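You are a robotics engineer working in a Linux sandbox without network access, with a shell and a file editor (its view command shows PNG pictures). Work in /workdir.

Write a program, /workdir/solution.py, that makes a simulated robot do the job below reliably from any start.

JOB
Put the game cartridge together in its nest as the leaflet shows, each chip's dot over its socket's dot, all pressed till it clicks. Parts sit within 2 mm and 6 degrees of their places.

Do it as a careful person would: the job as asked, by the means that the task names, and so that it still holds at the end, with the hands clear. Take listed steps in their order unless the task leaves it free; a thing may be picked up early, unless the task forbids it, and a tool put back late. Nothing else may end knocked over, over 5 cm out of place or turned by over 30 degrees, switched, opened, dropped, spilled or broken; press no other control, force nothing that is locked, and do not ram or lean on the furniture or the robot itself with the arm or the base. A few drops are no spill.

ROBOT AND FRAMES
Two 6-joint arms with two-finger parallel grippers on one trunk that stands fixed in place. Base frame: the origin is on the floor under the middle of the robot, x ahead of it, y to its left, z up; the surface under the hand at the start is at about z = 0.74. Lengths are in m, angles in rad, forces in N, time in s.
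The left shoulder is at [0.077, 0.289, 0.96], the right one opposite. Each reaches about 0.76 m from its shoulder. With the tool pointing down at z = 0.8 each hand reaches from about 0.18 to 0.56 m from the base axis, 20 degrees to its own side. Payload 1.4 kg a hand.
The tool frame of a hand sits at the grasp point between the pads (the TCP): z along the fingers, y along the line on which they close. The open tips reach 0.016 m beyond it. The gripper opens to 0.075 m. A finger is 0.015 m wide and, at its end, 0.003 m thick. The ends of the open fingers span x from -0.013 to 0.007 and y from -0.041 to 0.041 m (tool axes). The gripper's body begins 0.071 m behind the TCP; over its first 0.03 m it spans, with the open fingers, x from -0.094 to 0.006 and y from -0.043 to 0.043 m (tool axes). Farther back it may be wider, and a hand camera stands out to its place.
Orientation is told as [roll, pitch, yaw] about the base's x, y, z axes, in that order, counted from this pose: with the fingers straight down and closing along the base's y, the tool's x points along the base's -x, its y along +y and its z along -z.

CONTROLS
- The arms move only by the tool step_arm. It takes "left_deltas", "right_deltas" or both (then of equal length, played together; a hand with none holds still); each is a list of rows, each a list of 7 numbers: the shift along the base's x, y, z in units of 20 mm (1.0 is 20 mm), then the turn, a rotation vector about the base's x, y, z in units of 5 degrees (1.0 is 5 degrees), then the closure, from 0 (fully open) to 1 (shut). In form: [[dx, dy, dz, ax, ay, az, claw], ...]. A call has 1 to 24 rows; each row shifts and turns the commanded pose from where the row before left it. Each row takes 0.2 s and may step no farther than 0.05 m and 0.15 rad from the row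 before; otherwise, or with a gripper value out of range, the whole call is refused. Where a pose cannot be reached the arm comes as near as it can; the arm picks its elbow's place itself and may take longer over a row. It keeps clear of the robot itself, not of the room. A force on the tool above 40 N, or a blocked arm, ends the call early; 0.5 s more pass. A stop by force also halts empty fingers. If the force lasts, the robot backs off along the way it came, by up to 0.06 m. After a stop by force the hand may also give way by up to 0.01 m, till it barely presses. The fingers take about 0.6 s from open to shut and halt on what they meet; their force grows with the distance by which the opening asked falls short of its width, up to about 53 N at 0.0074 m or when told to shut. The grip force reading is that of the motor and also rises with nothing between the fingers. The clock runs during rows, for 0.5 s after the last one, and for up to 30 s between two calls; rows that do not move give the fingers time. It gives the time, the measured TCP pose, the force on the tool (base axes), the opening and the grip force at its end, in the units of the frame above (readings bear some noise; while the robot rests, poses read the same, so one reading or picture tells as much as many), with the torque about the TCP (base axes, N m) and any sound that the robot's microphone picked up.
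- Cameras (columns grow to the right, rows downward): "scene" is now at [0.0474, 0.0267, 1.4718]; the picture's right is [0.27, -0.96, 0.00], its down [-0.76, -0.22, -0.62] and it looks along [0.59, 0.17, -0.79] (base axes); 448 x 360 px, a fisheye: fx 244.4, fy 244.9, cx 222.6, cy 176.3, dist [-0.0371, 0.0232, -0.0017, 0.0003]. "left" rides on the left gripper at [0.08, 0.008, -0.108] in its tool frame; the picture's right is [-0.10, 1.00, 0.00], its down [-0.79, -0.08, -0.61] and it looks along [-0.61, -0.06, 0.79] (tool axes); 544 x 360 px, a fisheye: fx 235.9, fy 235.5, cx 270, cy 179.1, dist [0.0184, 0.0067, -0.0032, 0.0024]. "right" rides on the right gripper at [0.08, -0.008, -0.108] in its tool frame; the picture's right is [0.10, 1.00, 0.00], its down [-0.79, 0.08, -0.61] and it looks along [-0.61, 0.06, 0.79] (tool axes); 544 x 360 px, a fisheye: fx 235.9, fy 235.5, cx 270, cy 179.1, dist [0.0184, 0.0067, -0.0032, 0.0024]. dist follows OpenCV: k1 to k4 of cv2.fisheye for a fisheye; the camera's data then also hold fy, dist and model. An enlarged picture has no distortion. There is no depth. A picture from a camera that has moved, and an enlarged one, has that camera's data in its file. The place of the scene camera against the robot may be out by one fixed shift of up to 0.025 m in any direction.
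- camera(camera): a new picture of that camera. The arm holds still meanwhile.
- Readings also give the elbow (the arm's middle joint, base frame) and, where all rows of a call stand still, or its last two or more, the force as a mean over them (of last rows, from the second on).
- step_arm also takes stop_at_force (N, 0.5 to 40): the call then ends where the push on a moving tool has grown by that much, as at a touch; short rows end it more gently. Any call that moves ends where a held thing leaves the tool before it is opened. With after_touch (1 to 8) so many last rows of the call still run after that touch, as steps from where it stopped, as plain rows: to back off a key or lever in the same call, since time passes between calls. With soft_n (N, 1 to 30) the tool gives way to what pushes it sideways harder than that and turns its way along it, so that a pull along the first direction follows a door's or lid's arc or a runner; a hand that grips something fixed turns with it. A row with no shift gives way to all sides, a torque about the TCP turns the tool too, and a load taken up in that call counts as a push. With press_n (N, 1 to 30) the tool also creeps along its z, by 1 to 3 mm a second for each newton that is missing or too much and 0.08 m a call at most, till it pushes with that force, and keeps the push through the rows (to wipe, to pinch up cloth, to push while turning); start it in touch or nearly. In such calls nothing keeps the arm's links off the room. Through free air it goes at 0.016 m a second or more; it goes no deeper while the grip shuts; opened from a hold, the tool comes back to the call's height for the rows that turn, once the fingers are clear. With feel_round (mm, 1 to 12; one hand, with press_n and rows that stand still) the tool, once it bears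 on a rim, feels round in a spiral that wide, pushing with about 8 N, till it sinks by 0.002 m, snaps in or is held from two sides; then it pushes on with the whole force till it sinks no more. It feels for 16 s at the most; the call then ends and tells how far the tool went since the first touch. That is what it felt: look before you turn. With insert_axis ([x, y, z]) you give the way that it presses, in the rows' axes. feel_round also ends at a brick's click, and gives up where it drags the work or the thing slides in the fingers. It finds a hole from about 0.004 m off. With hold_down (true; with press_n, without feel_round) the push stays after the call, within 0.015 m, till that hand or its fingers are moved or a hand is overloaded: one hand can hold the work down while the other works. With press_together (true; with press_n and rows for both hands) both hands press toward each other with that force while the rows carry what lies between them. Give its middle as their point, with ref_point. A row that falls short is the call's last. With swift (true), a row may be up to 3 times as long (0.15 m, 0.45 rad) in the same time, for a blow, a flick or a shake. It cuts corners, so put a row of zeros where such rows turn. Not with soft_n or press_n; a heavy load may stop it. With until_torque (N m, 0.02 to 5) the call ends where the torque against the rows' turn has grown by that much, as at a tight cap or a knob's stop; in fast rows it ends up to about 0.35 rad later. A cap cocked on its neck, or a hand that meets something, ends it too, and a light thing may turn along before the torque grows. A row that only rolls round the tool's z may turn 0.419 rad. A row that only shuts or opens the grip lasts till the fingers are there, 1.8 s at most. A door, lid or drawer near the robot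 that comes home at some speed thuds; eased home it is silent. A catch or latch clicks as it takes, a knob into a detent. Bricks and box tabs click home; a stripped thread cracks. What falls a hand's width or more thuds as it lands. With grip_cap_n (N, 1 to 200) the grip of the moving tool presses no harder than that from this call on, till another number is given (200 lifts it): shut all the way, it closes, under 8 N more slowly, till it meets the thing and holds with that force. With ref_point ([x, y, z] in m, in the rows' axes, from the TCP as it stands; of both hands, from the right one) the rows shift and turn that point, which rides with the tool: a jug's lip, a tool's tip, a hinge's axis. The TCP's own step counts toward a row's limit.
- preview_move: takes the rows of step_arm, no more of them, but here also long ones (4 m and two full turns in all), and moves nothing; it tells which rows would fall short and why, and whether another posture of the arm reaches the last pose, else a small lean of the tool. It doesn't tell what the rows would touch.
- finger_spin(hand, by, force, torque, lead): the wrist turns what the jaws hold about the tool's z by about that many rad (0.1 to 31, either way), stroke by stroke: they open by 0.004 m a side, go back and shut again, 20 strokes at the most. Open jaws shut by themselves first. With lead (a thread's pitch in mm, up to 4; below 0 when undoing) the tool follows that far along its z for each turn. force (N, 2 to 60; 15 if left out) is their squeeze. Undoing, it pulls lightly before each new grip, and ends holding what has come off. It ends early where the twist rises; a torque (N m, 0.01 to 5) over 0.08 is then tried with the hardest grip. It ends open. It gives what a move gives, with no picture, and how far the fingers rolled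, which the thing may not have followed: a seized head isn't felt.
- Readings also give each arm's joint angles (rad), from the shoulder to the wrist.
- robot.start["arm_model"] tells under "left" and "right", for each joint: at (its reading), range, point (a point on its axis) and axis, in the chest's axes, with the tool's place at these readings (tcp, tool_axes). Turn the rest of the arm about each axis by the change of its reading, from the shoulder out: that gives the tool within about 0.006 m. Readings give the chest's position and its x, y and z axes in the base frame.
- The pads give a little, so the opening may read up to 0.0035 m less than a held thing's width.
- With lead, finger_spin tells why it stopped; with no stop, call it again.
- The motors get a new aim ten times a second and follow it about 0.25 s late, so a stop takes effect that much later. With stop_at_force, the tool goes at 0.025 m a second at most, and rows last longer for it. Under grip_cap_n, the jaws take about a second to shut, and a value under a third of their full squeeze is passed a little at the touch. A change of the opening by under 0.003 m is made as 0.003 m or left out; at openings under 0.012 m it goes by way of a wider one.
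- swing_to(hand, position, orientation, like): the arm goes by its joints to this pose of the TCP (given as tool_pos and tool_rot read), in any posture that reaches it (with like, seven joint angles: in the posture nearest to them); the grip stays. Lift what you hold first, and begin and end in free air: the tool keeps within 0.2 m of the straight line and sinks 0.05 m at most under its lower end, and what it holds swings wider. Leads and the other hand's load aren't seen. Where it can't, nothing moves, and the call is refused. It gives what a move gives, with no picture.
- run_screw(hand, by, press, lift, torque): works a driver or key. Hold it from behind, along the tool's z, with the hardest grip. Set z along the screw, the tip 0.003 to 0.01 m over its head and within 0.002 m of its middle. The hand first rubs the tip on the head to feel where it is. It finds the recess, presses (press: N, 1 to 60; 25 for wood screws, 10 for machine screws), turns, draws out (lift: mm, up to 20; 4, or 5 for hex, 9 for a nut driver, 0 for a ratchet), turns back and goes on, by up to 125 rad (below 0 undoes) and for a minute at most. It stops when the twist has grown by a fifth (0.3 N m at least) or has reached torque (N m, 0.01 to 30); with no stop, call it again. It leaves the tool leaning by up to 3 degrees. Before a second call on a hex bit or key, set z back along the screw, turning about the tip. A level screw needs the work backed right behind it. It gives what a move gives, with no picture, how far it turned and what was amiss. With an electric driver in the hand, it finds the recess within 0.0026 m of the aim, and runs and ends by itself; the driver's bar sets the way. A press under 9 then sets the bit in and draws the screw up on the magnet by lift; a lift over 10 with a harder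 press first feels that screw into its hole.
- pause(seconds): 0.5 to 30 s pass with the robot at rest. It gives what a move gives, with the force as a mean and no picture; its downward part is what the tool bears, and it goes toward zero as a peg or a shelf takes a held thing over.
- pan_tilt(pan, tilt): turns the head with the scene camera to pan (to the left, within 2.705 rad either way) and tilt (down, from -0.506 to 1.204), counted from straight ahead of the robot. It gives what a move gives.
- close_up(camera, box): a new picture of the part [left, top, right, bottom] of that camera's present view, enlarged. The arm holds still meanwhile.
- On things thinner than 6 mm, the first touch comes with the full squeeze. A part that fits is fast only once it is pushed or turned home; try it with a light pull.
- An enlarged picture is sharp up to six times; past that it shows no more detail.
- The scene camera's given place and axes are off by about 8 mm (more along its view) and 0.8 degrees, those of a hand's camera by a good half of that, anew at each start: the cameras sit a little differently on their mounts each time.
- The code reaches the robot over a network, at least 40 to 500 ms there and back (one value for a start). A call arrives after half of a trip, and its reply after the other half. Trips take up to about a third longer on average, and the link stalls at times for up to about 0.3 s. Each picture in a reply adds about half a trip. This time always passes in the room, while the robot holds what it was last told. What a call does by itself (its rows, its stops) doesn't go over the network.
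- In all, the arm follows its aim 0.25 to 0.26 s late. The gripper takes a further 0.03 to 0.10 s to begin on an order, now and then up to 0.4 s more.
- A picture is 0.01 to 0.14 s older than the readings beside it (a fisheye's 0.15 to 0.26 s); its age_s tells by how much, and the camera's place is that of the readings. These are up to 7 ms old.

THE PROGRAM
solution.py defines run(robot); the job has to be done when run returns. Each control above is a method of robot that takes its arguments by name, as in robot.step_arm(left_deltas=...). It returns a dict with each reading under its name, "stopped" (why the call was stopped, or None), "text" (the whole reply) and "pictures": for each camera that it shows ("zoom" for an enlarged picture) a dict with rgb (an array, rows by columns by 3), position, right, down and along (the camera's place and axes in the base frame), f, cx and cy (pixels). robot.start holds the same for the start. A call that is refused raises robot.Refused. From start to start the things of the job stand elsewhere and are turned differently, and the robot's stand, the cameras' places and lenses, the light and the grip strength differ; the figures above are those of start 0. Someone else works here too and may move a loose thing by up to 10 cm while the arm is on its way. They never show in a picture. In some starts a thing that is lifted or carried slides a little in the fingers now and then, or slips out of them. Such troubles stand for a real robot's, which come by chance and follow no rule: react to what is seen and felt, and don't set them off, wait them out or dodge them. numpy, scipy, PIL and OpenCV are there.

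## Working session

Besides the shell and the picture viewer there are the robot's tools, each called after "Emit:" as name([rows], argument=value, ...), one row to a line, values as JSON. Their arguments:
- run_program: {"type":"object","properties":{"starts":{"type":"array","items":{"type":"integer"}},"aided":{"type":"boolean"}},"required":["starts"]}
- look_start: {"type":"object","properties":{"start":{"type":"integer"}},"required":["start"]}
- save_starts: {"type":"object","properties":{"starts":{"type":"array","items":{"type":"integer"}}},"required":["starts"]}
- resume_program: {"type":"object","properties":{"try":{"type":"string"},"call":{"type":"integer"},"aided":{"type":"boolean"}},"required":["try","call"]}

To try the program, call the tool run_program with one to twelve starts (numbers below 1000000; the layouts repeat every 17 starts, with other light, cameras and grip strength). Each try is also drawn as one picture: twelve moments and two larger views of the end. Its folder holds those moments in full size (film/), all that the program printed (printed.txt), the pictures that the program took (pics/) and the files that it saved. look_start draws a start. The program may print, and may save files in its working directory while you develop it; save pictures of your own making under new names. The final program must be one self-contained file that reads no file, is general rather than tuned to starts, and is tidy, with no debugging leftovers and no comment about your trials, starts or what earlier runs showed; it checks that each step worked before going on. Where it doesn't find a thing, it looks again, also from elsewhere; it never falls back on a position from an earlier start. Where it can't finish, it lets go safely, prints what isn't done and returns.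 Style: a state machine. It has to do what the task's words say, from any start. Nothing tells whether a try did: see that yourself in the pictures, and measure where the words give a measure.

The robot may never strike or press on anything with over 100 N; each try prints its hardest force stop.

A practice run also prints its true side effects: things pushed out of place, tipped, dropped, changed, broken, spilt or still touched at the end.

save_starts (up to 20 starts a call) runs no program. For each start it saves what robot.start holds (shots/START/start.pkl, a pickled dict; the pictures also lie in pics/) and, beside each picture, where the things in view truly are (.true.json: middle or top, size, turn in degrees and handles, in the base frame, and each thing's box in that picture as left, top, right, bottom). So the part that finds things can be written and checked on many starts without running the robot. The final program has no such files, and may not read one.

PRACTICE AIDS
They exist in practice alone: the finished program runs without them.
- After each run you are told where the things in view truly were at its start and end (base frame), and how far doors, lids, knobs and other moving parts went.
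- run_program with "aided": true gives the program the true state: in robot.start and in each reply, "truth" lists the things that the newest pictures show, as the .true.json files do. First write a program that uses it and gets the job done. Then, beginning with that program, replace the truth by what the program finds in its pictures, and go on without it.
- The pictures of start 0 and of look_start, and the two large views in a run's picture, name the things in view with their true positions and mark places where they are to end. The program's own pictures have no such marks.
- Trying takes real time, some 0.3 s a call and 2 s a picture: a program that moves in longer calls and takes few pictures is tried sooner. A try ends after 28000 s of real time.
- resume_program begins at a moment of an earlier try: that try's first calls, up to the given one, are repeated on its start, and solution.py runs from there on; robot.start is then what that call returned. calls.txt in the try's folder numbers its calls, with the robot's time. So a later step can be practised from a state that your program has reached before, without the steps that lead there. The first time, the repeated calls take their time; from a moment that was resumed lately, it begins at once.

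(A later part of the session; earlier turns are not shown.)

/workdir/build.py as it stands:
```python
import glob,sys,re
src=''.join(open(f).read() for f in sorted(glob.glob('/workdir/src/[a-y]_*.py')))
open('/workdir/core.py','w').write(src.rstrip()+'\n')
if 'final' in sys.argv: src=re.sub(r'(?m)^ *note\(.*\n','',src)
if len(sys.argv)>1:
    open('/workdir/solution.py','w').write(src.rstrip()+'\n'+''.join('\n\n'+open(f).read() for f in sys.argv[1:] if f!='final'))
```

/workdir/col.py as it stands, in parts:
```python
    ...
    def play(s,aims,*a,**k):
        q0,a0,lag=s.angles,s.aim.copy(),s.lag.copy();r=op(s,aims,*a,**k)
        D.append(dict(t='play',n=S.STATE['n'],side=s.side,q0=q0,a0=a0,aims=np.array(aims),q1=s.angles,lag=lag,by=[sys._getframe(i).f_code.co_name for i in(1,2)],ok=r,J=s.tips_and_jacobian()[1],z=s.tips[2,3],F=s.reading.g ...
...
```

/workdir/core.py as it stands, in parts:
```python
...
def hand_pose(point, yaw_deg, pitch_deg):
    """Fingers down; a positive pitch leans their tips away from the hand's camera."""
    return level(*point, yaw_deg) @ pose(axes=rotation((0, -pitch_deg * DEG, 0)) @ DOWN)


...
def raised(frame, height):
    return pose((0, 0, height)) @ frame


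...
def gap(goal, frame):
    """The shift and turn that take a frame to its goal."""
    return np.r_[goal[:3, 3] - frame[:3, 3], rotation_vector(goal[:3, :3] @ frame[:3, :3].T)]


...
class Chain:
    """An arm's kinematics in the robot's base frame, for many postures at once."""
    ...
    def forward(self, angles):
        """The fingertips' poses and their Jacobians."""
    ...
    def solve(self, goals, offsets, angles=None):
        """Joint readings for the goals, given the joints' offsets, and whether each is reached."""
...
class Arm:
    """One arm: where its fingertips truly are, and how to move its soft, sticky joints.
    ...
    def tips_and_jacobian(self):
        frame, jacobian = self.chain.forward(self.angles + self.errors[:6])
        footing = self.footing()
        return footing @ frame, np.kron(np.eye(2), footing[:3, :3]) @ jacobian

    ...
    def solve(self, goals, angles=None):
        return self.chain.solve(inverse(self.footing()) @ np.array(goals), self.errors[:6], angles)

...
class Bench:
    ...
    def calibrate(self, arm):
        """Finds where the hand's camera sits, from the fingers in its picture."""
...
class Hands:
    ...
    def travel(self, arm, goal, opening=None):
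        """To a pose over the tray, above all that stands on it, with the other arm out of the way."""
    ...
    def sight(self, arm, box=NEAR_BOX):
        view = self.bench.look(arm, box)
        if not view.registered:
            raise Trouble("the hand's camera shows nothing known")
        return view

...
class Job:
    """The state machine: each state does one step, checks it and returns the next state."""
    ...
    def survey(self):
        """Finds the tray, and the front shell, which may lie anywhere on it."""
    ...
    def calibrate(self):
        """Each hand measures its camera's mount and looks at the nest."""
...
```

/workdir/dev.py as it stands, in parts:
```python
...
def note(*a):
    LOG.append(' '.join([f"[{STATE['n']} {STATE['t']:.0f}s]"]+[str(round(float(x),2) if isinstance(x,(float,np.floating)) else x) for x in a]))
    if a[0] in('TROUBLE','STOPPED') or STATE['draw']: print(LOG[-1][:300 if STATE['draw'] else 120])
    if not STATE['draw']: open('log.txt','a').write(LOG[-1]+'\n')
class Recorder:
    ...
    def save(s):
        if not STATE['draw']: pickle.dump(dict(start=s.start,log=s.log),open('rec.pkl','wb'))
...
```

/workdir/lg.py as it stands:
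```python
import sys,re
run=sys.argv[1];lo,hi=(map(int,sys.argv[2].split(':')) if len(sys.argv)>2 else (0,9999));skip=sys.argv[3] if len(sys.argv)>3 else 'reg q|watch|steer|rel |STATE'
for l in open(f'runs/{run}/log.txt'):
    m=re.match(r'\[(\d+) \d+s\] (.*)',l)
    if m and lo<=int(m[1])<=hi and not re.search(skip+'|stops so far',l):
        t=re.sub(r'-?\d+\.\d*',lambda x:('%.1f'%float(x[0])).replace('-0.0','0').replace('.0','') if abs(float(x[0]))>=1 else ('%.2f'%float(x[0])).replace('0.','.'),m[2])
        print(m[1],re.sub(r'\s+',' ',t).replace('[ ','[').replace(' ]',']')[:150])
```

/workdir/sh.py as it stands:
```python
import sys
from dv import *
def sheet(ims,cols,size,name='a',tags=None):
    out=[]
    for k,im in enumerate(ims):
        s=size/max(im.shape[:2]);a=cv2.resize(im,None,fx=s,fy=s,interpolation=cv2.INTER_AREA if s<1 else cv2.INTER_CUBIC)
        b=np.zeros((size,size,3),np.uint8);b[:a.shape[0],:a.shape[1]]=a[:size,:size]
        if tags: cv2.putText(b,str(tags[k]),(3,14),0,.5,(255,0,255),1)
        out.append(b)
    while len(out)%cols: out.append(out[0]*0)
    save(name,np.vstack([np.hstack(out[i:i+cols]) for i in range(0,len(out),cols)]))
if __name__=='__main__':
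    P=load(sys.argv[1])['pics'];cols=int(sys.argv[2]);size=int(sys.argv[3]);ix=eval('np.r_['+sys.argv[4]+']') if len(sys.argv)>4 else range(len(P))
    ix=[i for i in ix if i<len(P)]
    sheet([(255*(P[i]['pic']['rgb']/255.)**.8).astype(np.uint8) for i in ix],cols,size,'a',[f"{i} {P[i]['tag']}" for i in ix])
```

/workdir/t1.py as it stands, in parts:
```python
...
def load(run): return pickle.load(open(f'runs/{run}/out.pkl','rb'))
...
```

View /workdir/v/a.png

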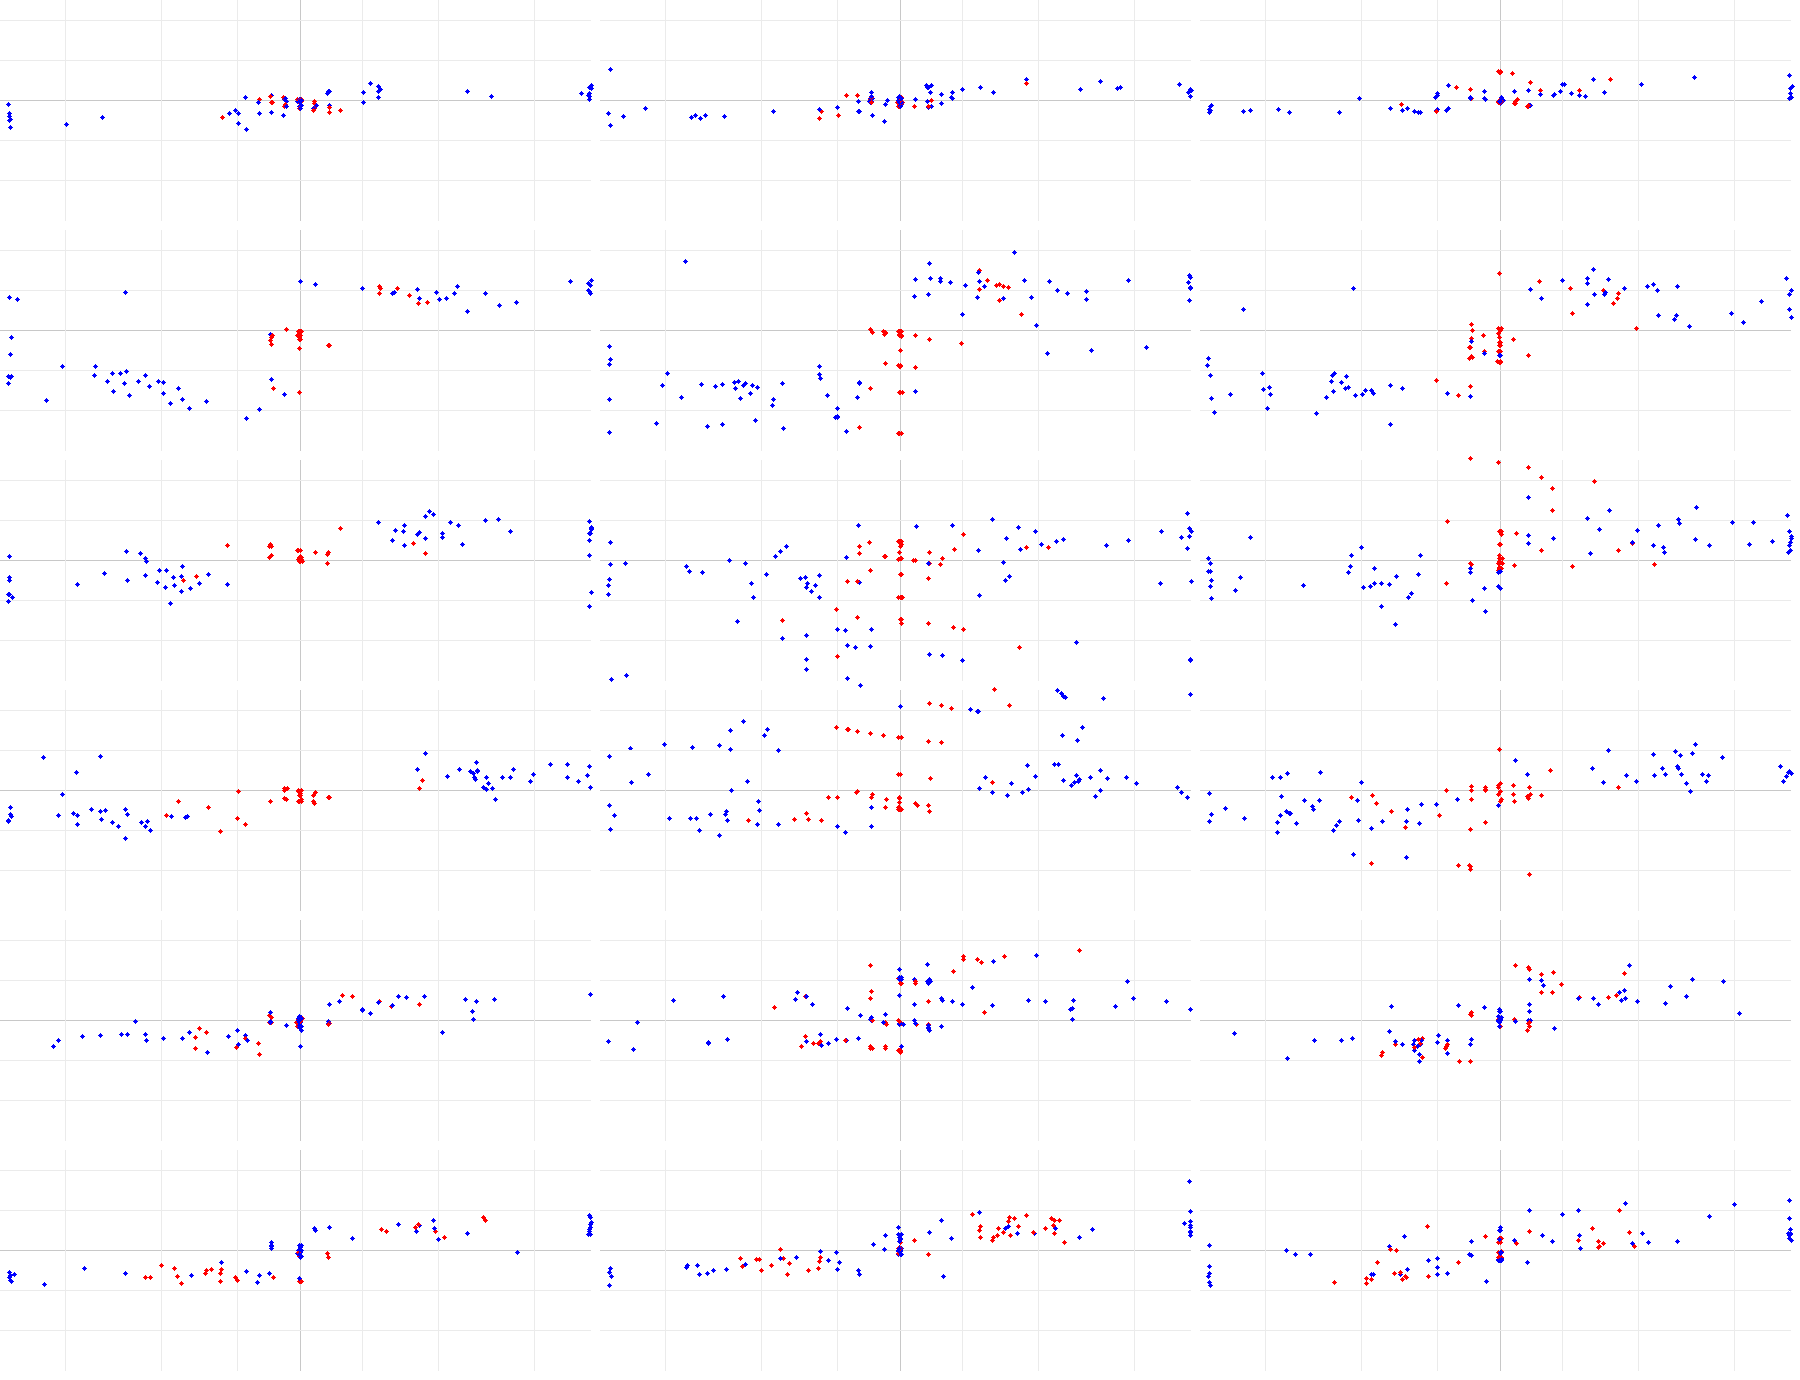

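```bash
cd /workdir; cat > an6.py <<'E'
import pickle,sys,numpy as np
from core import *
np.set_printoptions(precision=0,suppress=True,linewidth=200)
run,side='010_start6','right'
rec=pickle.load(open(f'runs/{run}/rec.pkl','rb'));ch=Chain(rec['start'],side)
D=[d for d in pickle.load(open(f'runs/{run}/joints.pkl','rb')) if d['side']==side and d['t']=='play']
X=[];Y=[];N=[]
for d in D:
    r=rec['log'][d['n']-1][2];T,J=ch.forward(d['q1']);J=J.copy();J[:3]+=np.cross(J[3:].T,-16*T[:3,2]).T
    w=np.r_[r.get(side+'_mean force',r[side+'_wrist_force']),1000*np.array(r[side+'_moment'])]
    X.append((d['aims'][-1]-d['q1'])*1e3);Y.append(-J.T@w);N.append(d['n'])
    if 324<=d['n']<=337: print(d['n'],d['q1']*1e3,X[-1],Y[-1]/Arm.STIFFNESS*1e3,w[:3],np.array(r[side+'_tool_pos'])*1e3)
X,Y,N=map(np.array,(X,Y,N));m=N<326
for j in range(6):
    A=np.c_[X[m,j],np.ones(m.sum())];c=np.linalg.lstsq(A,Y[m,j],rcond=None)[0];res=(Y[:,j]-c[1])/c[0]-X[:,j]
    print(j,'K %.1f off %.1f res %.1f after %.1f±%.1f'%(c[0],c[1]/c[0],res[m].std(),res[N>330].mean(),res[N>330].std()))
print(rec['log'][325][2]['text'][:300]);print(rec['log'][325][1])
E
python3 an6.py
```

```text
324 [  909.  1176.   834.  1136.  1733. -1110.] [  -2.  114.   56.   -9. -124.    1.] [  -4.  116.   65.   13. -111.   13.] [ 2.  3. 18.] [413.  46. 779.]
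325 [  909.  1180.   841.  1134.  1730. -1110.] [  -1.  151.   77.  -25. -167.    1.] [   2.  139.   68.   -6. -155.   -1.] [ 0.  0. 23.] [411.  45. 776.]
326 [  909.  1168.   841.  1138.  1740. -1110.] [  -1.  207.  102.  -37. -222.    0.] [  -0.  181.   94.    0. -197.   21.] [ 2.  2. 30.] [413.  46. 783.]
327 [  909.  1169.   840.  1134.  1738. -1110.] [ -1.  44.  32. -11. -50.   0.] [ -4.  71.  40.   9. -63.   6.] [ 1.  2. 11.] [414.  46. 782.]
328 [  909.  1166.   841.  1136.  1745. -1110.] [ -1.   2.   8. -12.  -8.  -0.] [ -4.  38.  16. -10. -29.  -5.] [-1. -1.  7.] [414.  45. 784.]
329 [  911.  1166.   841.  1147.  1747. -1108.] [ -3.   2.   8. -23. -10.  -2.] [  1.  23.   7. -13. -27.  -5.] [-1. -1.  5.] [413.  44. 784.]
330 [  911.  1161.   831.  1173.  1744. -1108.] [ -1. -39.  -9.  13.   2.  -0.] [  7.  -5.  -7. -10. -17.  -5.] [-0. -2. -0.] [411.  42. 789.]
332 [  913.  1157.   826.  1213.  1742. -1108.] [ -3. -51. -35.  25.   1.  -0.] [  4. -12.  -4.   6.   0.   1.] [ 1. -0. -2.] [406.  37. 793.]
333 [  852.  1042.   979.  1082.  1587. -1178.] [ -8. -47. -12.   8.  -1.  -8.] [-8.  4. 11. 21. 17.  9.] [ 2.  3. -0.] [414.  38. 800.]
335 [  850.  1061.   990.  1049.  1587. -1176.] [-8.  2. -1. -0. 21.  9.] [ -2.   4.  -3. -11.   0.  -6.] [-1. -1.  1.] [415.  38. 789.]
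337 [  852.  1058.   988.  1051.  1588. -1203.] [ -3. -49.  -5.   6.  18.  -8.] [-10.   3.  14.  27.  28.  13.] [ 2.  4. -1.] [416.  40. 790.]
0 K 29.3 off -0.1 res 9.5 after -1.9±11.1
1 K 50.5 off 1.2 res 24.7 after 24.6±29.9
2 K 75.5 off -4.6 res 10.4 after 33.8±17.3
3 K -4.5 off 36.8 res 168.2 after -56.7±174.7
4 K 8.7 off 3.2 res 13.4 after -18.7±16.0
5 K 5.5 off -1.9 res 20.2 after -3.4±19.6
time_s: 428.0
left_tool_pos: [0.2536, 0.395, 0.9513]
left_tool_rot: [-0.009, 0.03, -0.012]
left_wrist_force: [-0.2, -0.1, 0.7]
left_mean force: [1.34, 0.59, -0.14]
left_moment: [0.01, 0.0, 0.05]
left_gripper_width: 0.0244
left_finger_force: 0.0
left_joint angles: [-0.377, -0.026, 0.0, 1.972, 1.227, 
{'right_deltas': [[-0.8973031874359861, -0.5376622562179089, -1.1710150626855693, -0.23326275289227505, 0.8209479224014401, -0.11484286717965757, 1.0], [0.0, 0.0, 0.0, 0.0, 0.0, 0.0, 1.0], [0.0, 0.0, 0.0, 0.0, 0.0, 0.0, 1.0]]}
```

```bash
cd /workdir; cat > x3.py <<'E'
def settle(arm,goal,height,B,rows,rest):
    (top,end),ok=arm.solve([raised(goal,height),goal])
    way=end-top;turning=np.abs(way)>.003
    arm.sense=np.where(turning,np.sign(way),getattr(arm,'sense',np.ones(6)));way=way*turning
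    back=end-arm.sense*np.maximum(B,np.abs(way))
    up=(arm.sense>0).astype(int);j=np.arange(6);lead=arm.lag[up,j];blead=arm.lag[1-up,j]
    aims=[back+blead]*2+[end-way*s+lead for s in np.linspace(1,0,rows+1)]
    arm.play(aims,rest);arm.lag+=(arm.aim-arm.angles)-lead
def run(robot):
    rec=Recorder(robot);job=Job(rec);job.survey();job.calibrate();b,H=job.bench,job.hands
    for arm in H.arms:
        for yaw,B,h,rows,rest in((0,.015,6,2,0),(60 if arm.side=='right' else -60,.03,10,3,0),(-30,.015,6,2,2)):
            for pitch in(0,15,30):
                goal=hand_pose((0,0,30),yaw,pitch)
                if arm.solve([raised(goal,20)])[1][0]:break
            H.travel(arm,raised(goal,20),20);H.sight(arm);note('CFG',arm.side,yaw,pitch,B,h,rows,rest)
            for k in range(5):
                settle(arm,goal,h,B,rows,rest);H.sight(arm);e=gap(arm.tips,goal)*U
                if k in(2,4):
                    J=arm.tips_and_jacobian()[1];d=np.linalg.solve(J,[0,0,-4,0,0,0]);arm.play([arm.aim+d/2,arm.aim+d],rest);H.sight(arm)
                    note('it',e,'sink',(gap(arm.tips,goal)*U-e)[[0,1,2,5]])
                else: note('it',e)
    rec.save()
E
python3 build.py dev.py x3.py
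```

```text
(no output)
```

Emit:
run_program(starts=[6,4])

```text
start 6: the program ran to its end; ended at 164 s after 116 calls; force stops 0; side effects: none; picture: runs/011_start6/film.png
truly, at the start (base frame, m): cartridge board middle [0.445, 0.2, 0.763], turned 90.0 degrees; game chip middle [0.46, -0.065, 0.762], turned -90.0 degrees; save chip middle [0.39, -0.065, 0.762], turned 90.0 degrees; lock chip middle [0.32, -0.065, 0.762], turned 0.0 degrees; coin cell middle [0.425, -0.13, 0.759], turned -90.0 degrees; tin shield middle [0.355, -0.13, 0.759], turned -90.0 degrees; cartridge front shell middle [0.42, 0.293, 0.753], turned 178.0 degrees; cartridge back shell middle [0.41, 0.06, 0.76], turned -90.0 degrees; teal job tray middle [0.375, 0.06, 0.767], turned -90.0 degrees; white parts box inner wall middle [0.322, -0.65, 0.741], turned to 0.0 degrees (shut 90.0, open 0.0); white parts box wall top middle [0.322, -0.675, 0.741], turned to -0.0 degrees (shut 90.0, open 0.0); white parts box front wall middle [0.322, -0.701, 0.741], turned to -0.0 degrees (shut 90.0, open 0.0); white parts box right front ear middle [0.213, -0.698, 0.741], turned to -0.0 degrees (shut 90.0, open 0.0); white parts box left front ear middle [0.431, -0.698, 0.741], turned to -0.0 degrees (shut 90.0, open 0.0); leaflet middle [0.63, 0.06, 0.873], turned -90.0 degrees; white parts box middle [0.322, -0.8, 0.741], turned -180.0 degrees
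truly, at the end (base frame, m): cartridge board middle [0.445, 0.2, 0.763], turned 90.0 degrees; game chip middle [0.46, -0.065, 0.762], turned -90.0 degrees; save chip middle [0.39, -0.065, 0.762], turned 90.0 degrees; lock chip middle [0.32, -0.065, 0.762], turned 0.0 degrees; coin cell middle [0.425, -0.13, 0.759], turned -90.0 degrees; tin shield middle [0.355, -0.13, 0.759], turned -90.0 degrees; cartridge front shell middle [0.42, 0.293, 0.753], turned 178.0 degrees; cartridge back shell middle [0.41, 0.06, 0.76], turned -90.0 degrees; teal job tray middle [0.375, 0.06, 0.767], turned -90.0 degrees; leaflet middle [0.63, 0.06, 0.873], turned -90.0 degrees
truly, parts that move: white parts box inner wall turns from 90 (shut) to 0 (open) degrees: 0 at the start, 0 to 0 on the way, 0 at the end; white parts box wall top turns from 90 (shut) to 0 (open) degrees: -0 at the start, -0 to -0 on the way, -0 at the end; white parts box front wall turns from 90 (shut) to 0 (open) degrees: -0 at the start, -0 to -0 on the way, -0 at the end; white parts box right front ear turns from 90 (shut) to 0 (open) degrees: -0 at the start, -0 to -0 on the way, -0 at the end; white parts box left front ear turns from 90 (shut) to 0 (open) degrees: -0 at the start, -0 to -0 on the way, -0 at the end; white parts box right side turns from 90 (shut) to 0 (open) degrees: 0 at the start, 0 to 0 on the way, 0 at the end

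start 4: the program ran to its end; ended at 132 s after 116 calls; force stops 0; side effects: none; picture: runs/011_start4/film.png
truly, at the start (base frame, m): cartridge board middle [0.545, 0.05, 0.763], turned 90.0 degrees; game chip middle [0.56, -0.215, 0.762], turned -90.0 degrees; save chip middle [0.49, -0.215, 0.762], turned 90.0 degrees; lock chip middle [0.42, -0.215, 0.762], turned 0.0 degrees; coin cell middle [0.525, -0.28, 0.759], turned -90.0 degrees; tin shield middle [0.455, -0.28, 0.759], turned -90.0 degrees; cartridge front shell middle [0.381, 0.026, 0.754], turned 138.0 degrees; teal job tray middle [0.475, -0.09, 0.767], turned -90.0 degrees; cartridge back shell middle [0.51, -0.09, 0.76], turned -90.0 degrees; leaflet middle [0.73, -0.09, 0.873], turned -90.0 degrees
truly, at the end (base frame, m): cartridge board middle [0.545, 0.05, 0.763], turned 90.0 degrees; game chip middle [0.56, -0.215, 0.762], turned -90.0 degrees; save chip middle [0.49, -0.215, 0.762], turned 90.0 degrees; lock chip middle [0.42, -0.215, 0.762], turned 0.0 degrees; coin cell middle [0.525, -0.28, 0.759], turned -90.0 degrees; tin shield middle [0.455, -0.28, 0.759], turned -90.0 degrees; cartridge front shell middle [0.381, 0.026, 0.754], turned 138.0 degrees; cartridge back shell middle [0.51, -0.09, 0.76], turned -90.0 degrees; teal job tray middle [0.475, -0.09, 0.767], turned -90.0 degrees; leaflet middle [0.73, -0.09, 0.873], turned -90.0 degrees
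```

```bash
cd /workdir; for s in 6 4; do python3 lg.py 011_start$s 14:999 | cut -d' ' -f2- | sed 's/^it //' | paste - - - - - -; done
```

```text
CFG left 0 0 .01 6 2 0	[-.80 -2.3 1.1 -.37 -.17 -.10]	[-.19 -.58 .27 .07 .06 -.22]	[-.47 1.4 -.64 .12 .19 -.01] sink [1.4 -.91 -3.3 .01]	[1.3 -.60 -.17 -.16 -.30 .18]	[-.83 .76 .04 .24 .10 .00] sink [.59 -.41 -3.9 .00]
CFG left -60 0 .03 10 3 0	[-.69 -2 1.8 -.32 .13 -.07]	[1.1 -.08 -.32 .14 -.08 -.41]	[-1.2 -.44 .39 .03 -.03 .26] sink [.19 -.10 -4 -.00]	[1.1 .28 -.46 -.13 .25 -.31]	[-.05 -.30 .51 -.20 .07 .17] sink [-.70 .54 -4 .00]
CFG left -30 0 .01 6 2 2	[.26 4.3 -1.4 .45 .08 .62]	[1.5 -.61 1.3 -.43 -.32 -.09]	[-.35 .03 .13 .00 .03 .01] sink [.45 -.41 -3.3 .01]	[.36 -.28 .21 .12 .09 .10]	[-.50 -.33 -.09 .22 -.26 -.08] sink [.23 -.26 -3.7 .03]
CFG right 0 15 .01 6 2 0	[.44 -1.4 -2.2 -.13 .13 -.31]	[.71 1.1 1.4 .05 -.08 .05]	[-1.1 -1.7 -2.4 -.36 .13 .15] sink [.80 1.1 -1.4 .01]	[-.27 1 -.69 .16 .15 -.08]	[.15 -.33 -1.4 -.21 -.02 .28] sink [.58 .88 -1.9 .01]
CFG right 60 15 .03 10 3 0	[3.1 1.1 7.9 .85 -.63 -.23]	[-1.1 -.47 -.14 -.14 .23 -.04]	[1.2 -.40 -.28 .01 .00 .11] sink [.28 .40 -3.3 -.02]	[-.43 1.2 .03 -.06 .04 .01]	[.23 -.22 1.2 -.05 -.09 -.02] sink [.36 .46 -3.5 .01]
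CFG right -30 0 .01 6 2 2	[5 -2.8 .75 .34 -.25 -.56]	[-.26 -.27 -.13 .06 .07 .02]	[-1.9 -2.8 -4.6 -.84 .49 -.08] sink [1.4 1.6 -.36 -.00]	[.78 .67 -1.8 .29 .18 .05]	[1.1 .73 5.4 .06 -.47 -.17] sink [.96 1.1 -2.1 .03]
CFG left 0 30 .01 6 2 0	[.74 1.9 2.7 .14 .35 .10]	[1.3 -2.2 .90 -.20 -.28 .13]	[-3.8 5.2 -16.9 1.1 1.1 .19] sink [1.5 -1.6 -.10 .03]	[2.5 -5.4 17.8 -1.4 -1.3 -.18]	[-.09 2 -2.1 .11 .33 -.09] sink [1.7 -1.5 -.89 .03]
CFG left -60 30 .03 10 3 0	[2.4 -2 6.4 -.08 -.63 -.10]	[-.59 2.3 -1 .14 .16 -.06]	[.12 .14 -1.1 -.29 .01 -.25] sink [.46 -.03 -3 .36]	[.06 -2.5 2.7 -.22 -.14 .36]	[1.6 1.6 -1.6 .05 .01 -.28] sink [.59 -.34 -2.8 .06]
CFG left -30 30 .01 6 2 2	[.79 -2 7.9 -.35 -.67 .03]	[.52 2.1 -2.8 .18 .37 .38]	[.57 -1.1 -.67 .05 -.12 -.12] sink [.37 -.43 -1.7 -.04]	[-.19 1.9 -2.9 -.04 .31 .59]	[-1.7 .33 .25 .34 -.04 -.39] sink [1.6 -1.6 .13 -.00]
CFG right 0 15 .01 6 2 0	[.02 -.39 1.3 .01 .01 .11]	[.80 1.9 2.1 .07 -.30 .04]	[-.40 -.90 -1.8 .02 -.01 -.14] sink [.67 .25 -3.5 -.08]	[.55 -.34 -1.2 -.05 .30 .17]	[-3.5 -1.1 -5.3 -.11 .91 -.21] sink [1.6 1.2 -1.4 -.10]
CFG right 60 15 .03 10 3 0	[3.5 -.29 9.3 .22 -1.1 .13]	[-2.4 -.21 -2.1 -.11 .42 -.08]	[1.1 2 1.5 .20 -.18 .29] sink [1.2 .49 -3.9 -.00]	[-.38 -.29 2.5 .19 .03 -.12]	[-3.2 -1.3 -3.6 -.29 .63 .24] sink [-.59 -.29 -5.6 -.03]
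CFG right -30 0 .01 6 2 2	[6.1 -.32 3.8 .39 -.90 -.62]	[-6 -4.1 -12.6 -.50 1.5 -.07]	[2.9 2.5 11 .12 -.85 .08] sink [-2.3 -.85 -8.6 -.02]	[1.8 .28 1.4 .18 -.32 -.10]	[-4.1 -2.5 -8.8 -.50 .99 -.08] sink [.35 .22 -3.9 -.01]
```

```bash
cd /workdir; f(){ python3 lg.py $1 $2 'reg q|watch|steer|STATE|route|seek|closed' | grep rel | sed 's/rel //' | awk '{print $1,$2,$3,$4}' | paste -s -d'|'; echo; }; f 010_start0 210:235; f 010_start0 272:292; f 010_start0 318:333; f 010_start6 376:415; f 010_start6 488:504; f 010_start0 28:40; f 010_start6 28:44;  python3 lg.py 010_start0 160:186 'reg q|rel|steer|STATE' | cut -c1-70 | paste - -
```

```text
215 [-.15 -3.3 24.8|217 [-2.1 -.38 9.1|219 [.34 .73 5.4|221 [.60 .21 5.3|223 [.59 -.40 5.2|225 [.63 .03 5.3|227 [-1 -.96 5.7|229 [-.18 -.13 5.6|231 [.41 .18 2

276 [-.63 -.20 24.5|278 [-.82 2.7 8.2|280 [-.82 -.52 3.1|282 [.75 .27 3.8|284 [-.33 .00 3.9|286 [-.15 -.03 4.1|288 [-.49 .23 .81

323 [-1.6 -1.7 23.9|325 [.54 -.88 11|327 [-.39 .26 8|329 [-.36 .31 1.8

380 [3.6 -2.4 32.4|382 [1.5 1.5 11.9|384 [-.78 .29 3.4|386 [-.88 .78 4.8|388 [-.38 .31 5|390 [.02 .49 4.8|392 [.06 -.05 5|394 [-.48 2.1 2.7|396 [-.81 1.5 4.2|398 [-.25 .18 4.2|400 [.10 .21 4.1|402 [1.9 4.1 3.3|404 [2.2 4.3 4.7|406 [-1.9 -1.9 2.7|408 [-.12 -.07 4.8|410 [1.8 3.9 4

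492 [-2.5 14 24.7|494 [-1.9 2.2 7.5|496 [1 -.90 6.5|498 [.64 -.57 6.1|500 [-.04 -.57 6.2|502 [-.39 .54 2.6

33 [2.3 1.6 26|35 [-.33 -.08 11.3|37 [-.50 .32 7.9|39 [-.22 .13 3.6

35 [2.4 .92 29.6|37 [-.01 -.72 11.7|39 [-.54 .36 6.5|41 [-.20 .31 6.5|43 [.48 -.24 3.3

163 closed 19.2 [1.4 -1.6 -.19 -.44 .12 -.09]	164 watch .87 75 [-.87 -.05 -.10 -.03 .04 .06]
166 watch .99 77 [.03 -.01 -.02 -.03 .21 .07]	169 SLID? .06 .68 .67 .99 [.65 -.03 -.29 .01 3.4 -.03]
169 watch .68 76 [.07 -.05 .01 .01 .42 -.02]	171 watch .70 76 [.09 -.04 .00 -.02 .46 .04]
173 watch .72 76 [.03 -.03 -.02 -.04 .26 .06]	175 watch .66 76 [-.02 -.03 -.04 -.04 .02 .06]
177 watch .63 76 [-.04 -.03 -.05 -.04 -.05 .08]	179 watch .72 76 [-.06 -.02 -.05 -.04 -.21 .07]
181 watch .62 76 [-.08 -.02 -.06 -.05 -.28 .09]	183 watch .68 76 [-.07 -.02 -.05 -.05 -.21 .08]
185 watch .72 76 [-.06 -.02 -.05 -.05 -.16 .09]	
```

```bash
cd /workdir; cat > crop.py <<'E'
"crop.py RUN calls cols size x0 y0 x1 y1"
import sys,pickle,glob,cv2,numpy as np
from sh import sheet
run=sys.argv[1];rec=pickle.load(open(f'runs/{run}/rec.pkl','rb'))
F=sorted(glob.glob(f'runs/{run}/pics/*_zoom.png'),key=lambda f:int(f.split('/')[-1].split('_')[0]))
N=dict(zip([k+1 for k,l in enumerate(rec['log']) if l[0]=='close_up'],F));w=[n for n in eval('np.r_['+sys.argv[2]+']') if n in N]
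b=list(map(int,sys.argv[5:9])) or [0,0,999,999]
sheet([(255*(cv2.imread(N[n])[b[1]:b[3],b[0]:b[2],::-1]/255.)**.7).astype(np.uint8) for n in w],int(sys.argv[3]),int(sys.argv[4]),'a',w)
E
python3 crop.py 010_start6 276,278,281,283,307 5 330 150 220 290 360; python3 lg.py 010_start6 275:284 'reg q|STATE'
```

```text
275 closed 18.8 [.72 -.42 -.62 .38 -.12 -1.3]
276 watch .50 48 [-.23 -.03 -.04 -.02 -.54 -.00]
278 watch .90 48 [-.16 .01 -.11 -.03 -1.4 -.00]
281 SLID? .46 .67 .88 .90 [1.5 -.05 -1.8 -.00 -7.5 -.00]
281 watch .88 48 [1.5 -.05 -1.8 -.00 -7.5 -.00]
281 rel [1.5 -1.4 29.9 5.5 3.2 -.26]
283 watch .85 48 [-.07 -.01 -.08 -.01 -.67 -.00]
283 rel [1.5 .69 10.3 1.1 .38 -.12]
283 steer [-1.5 -.70 -4.9 -1.1 -.38 .12] 5.6
```

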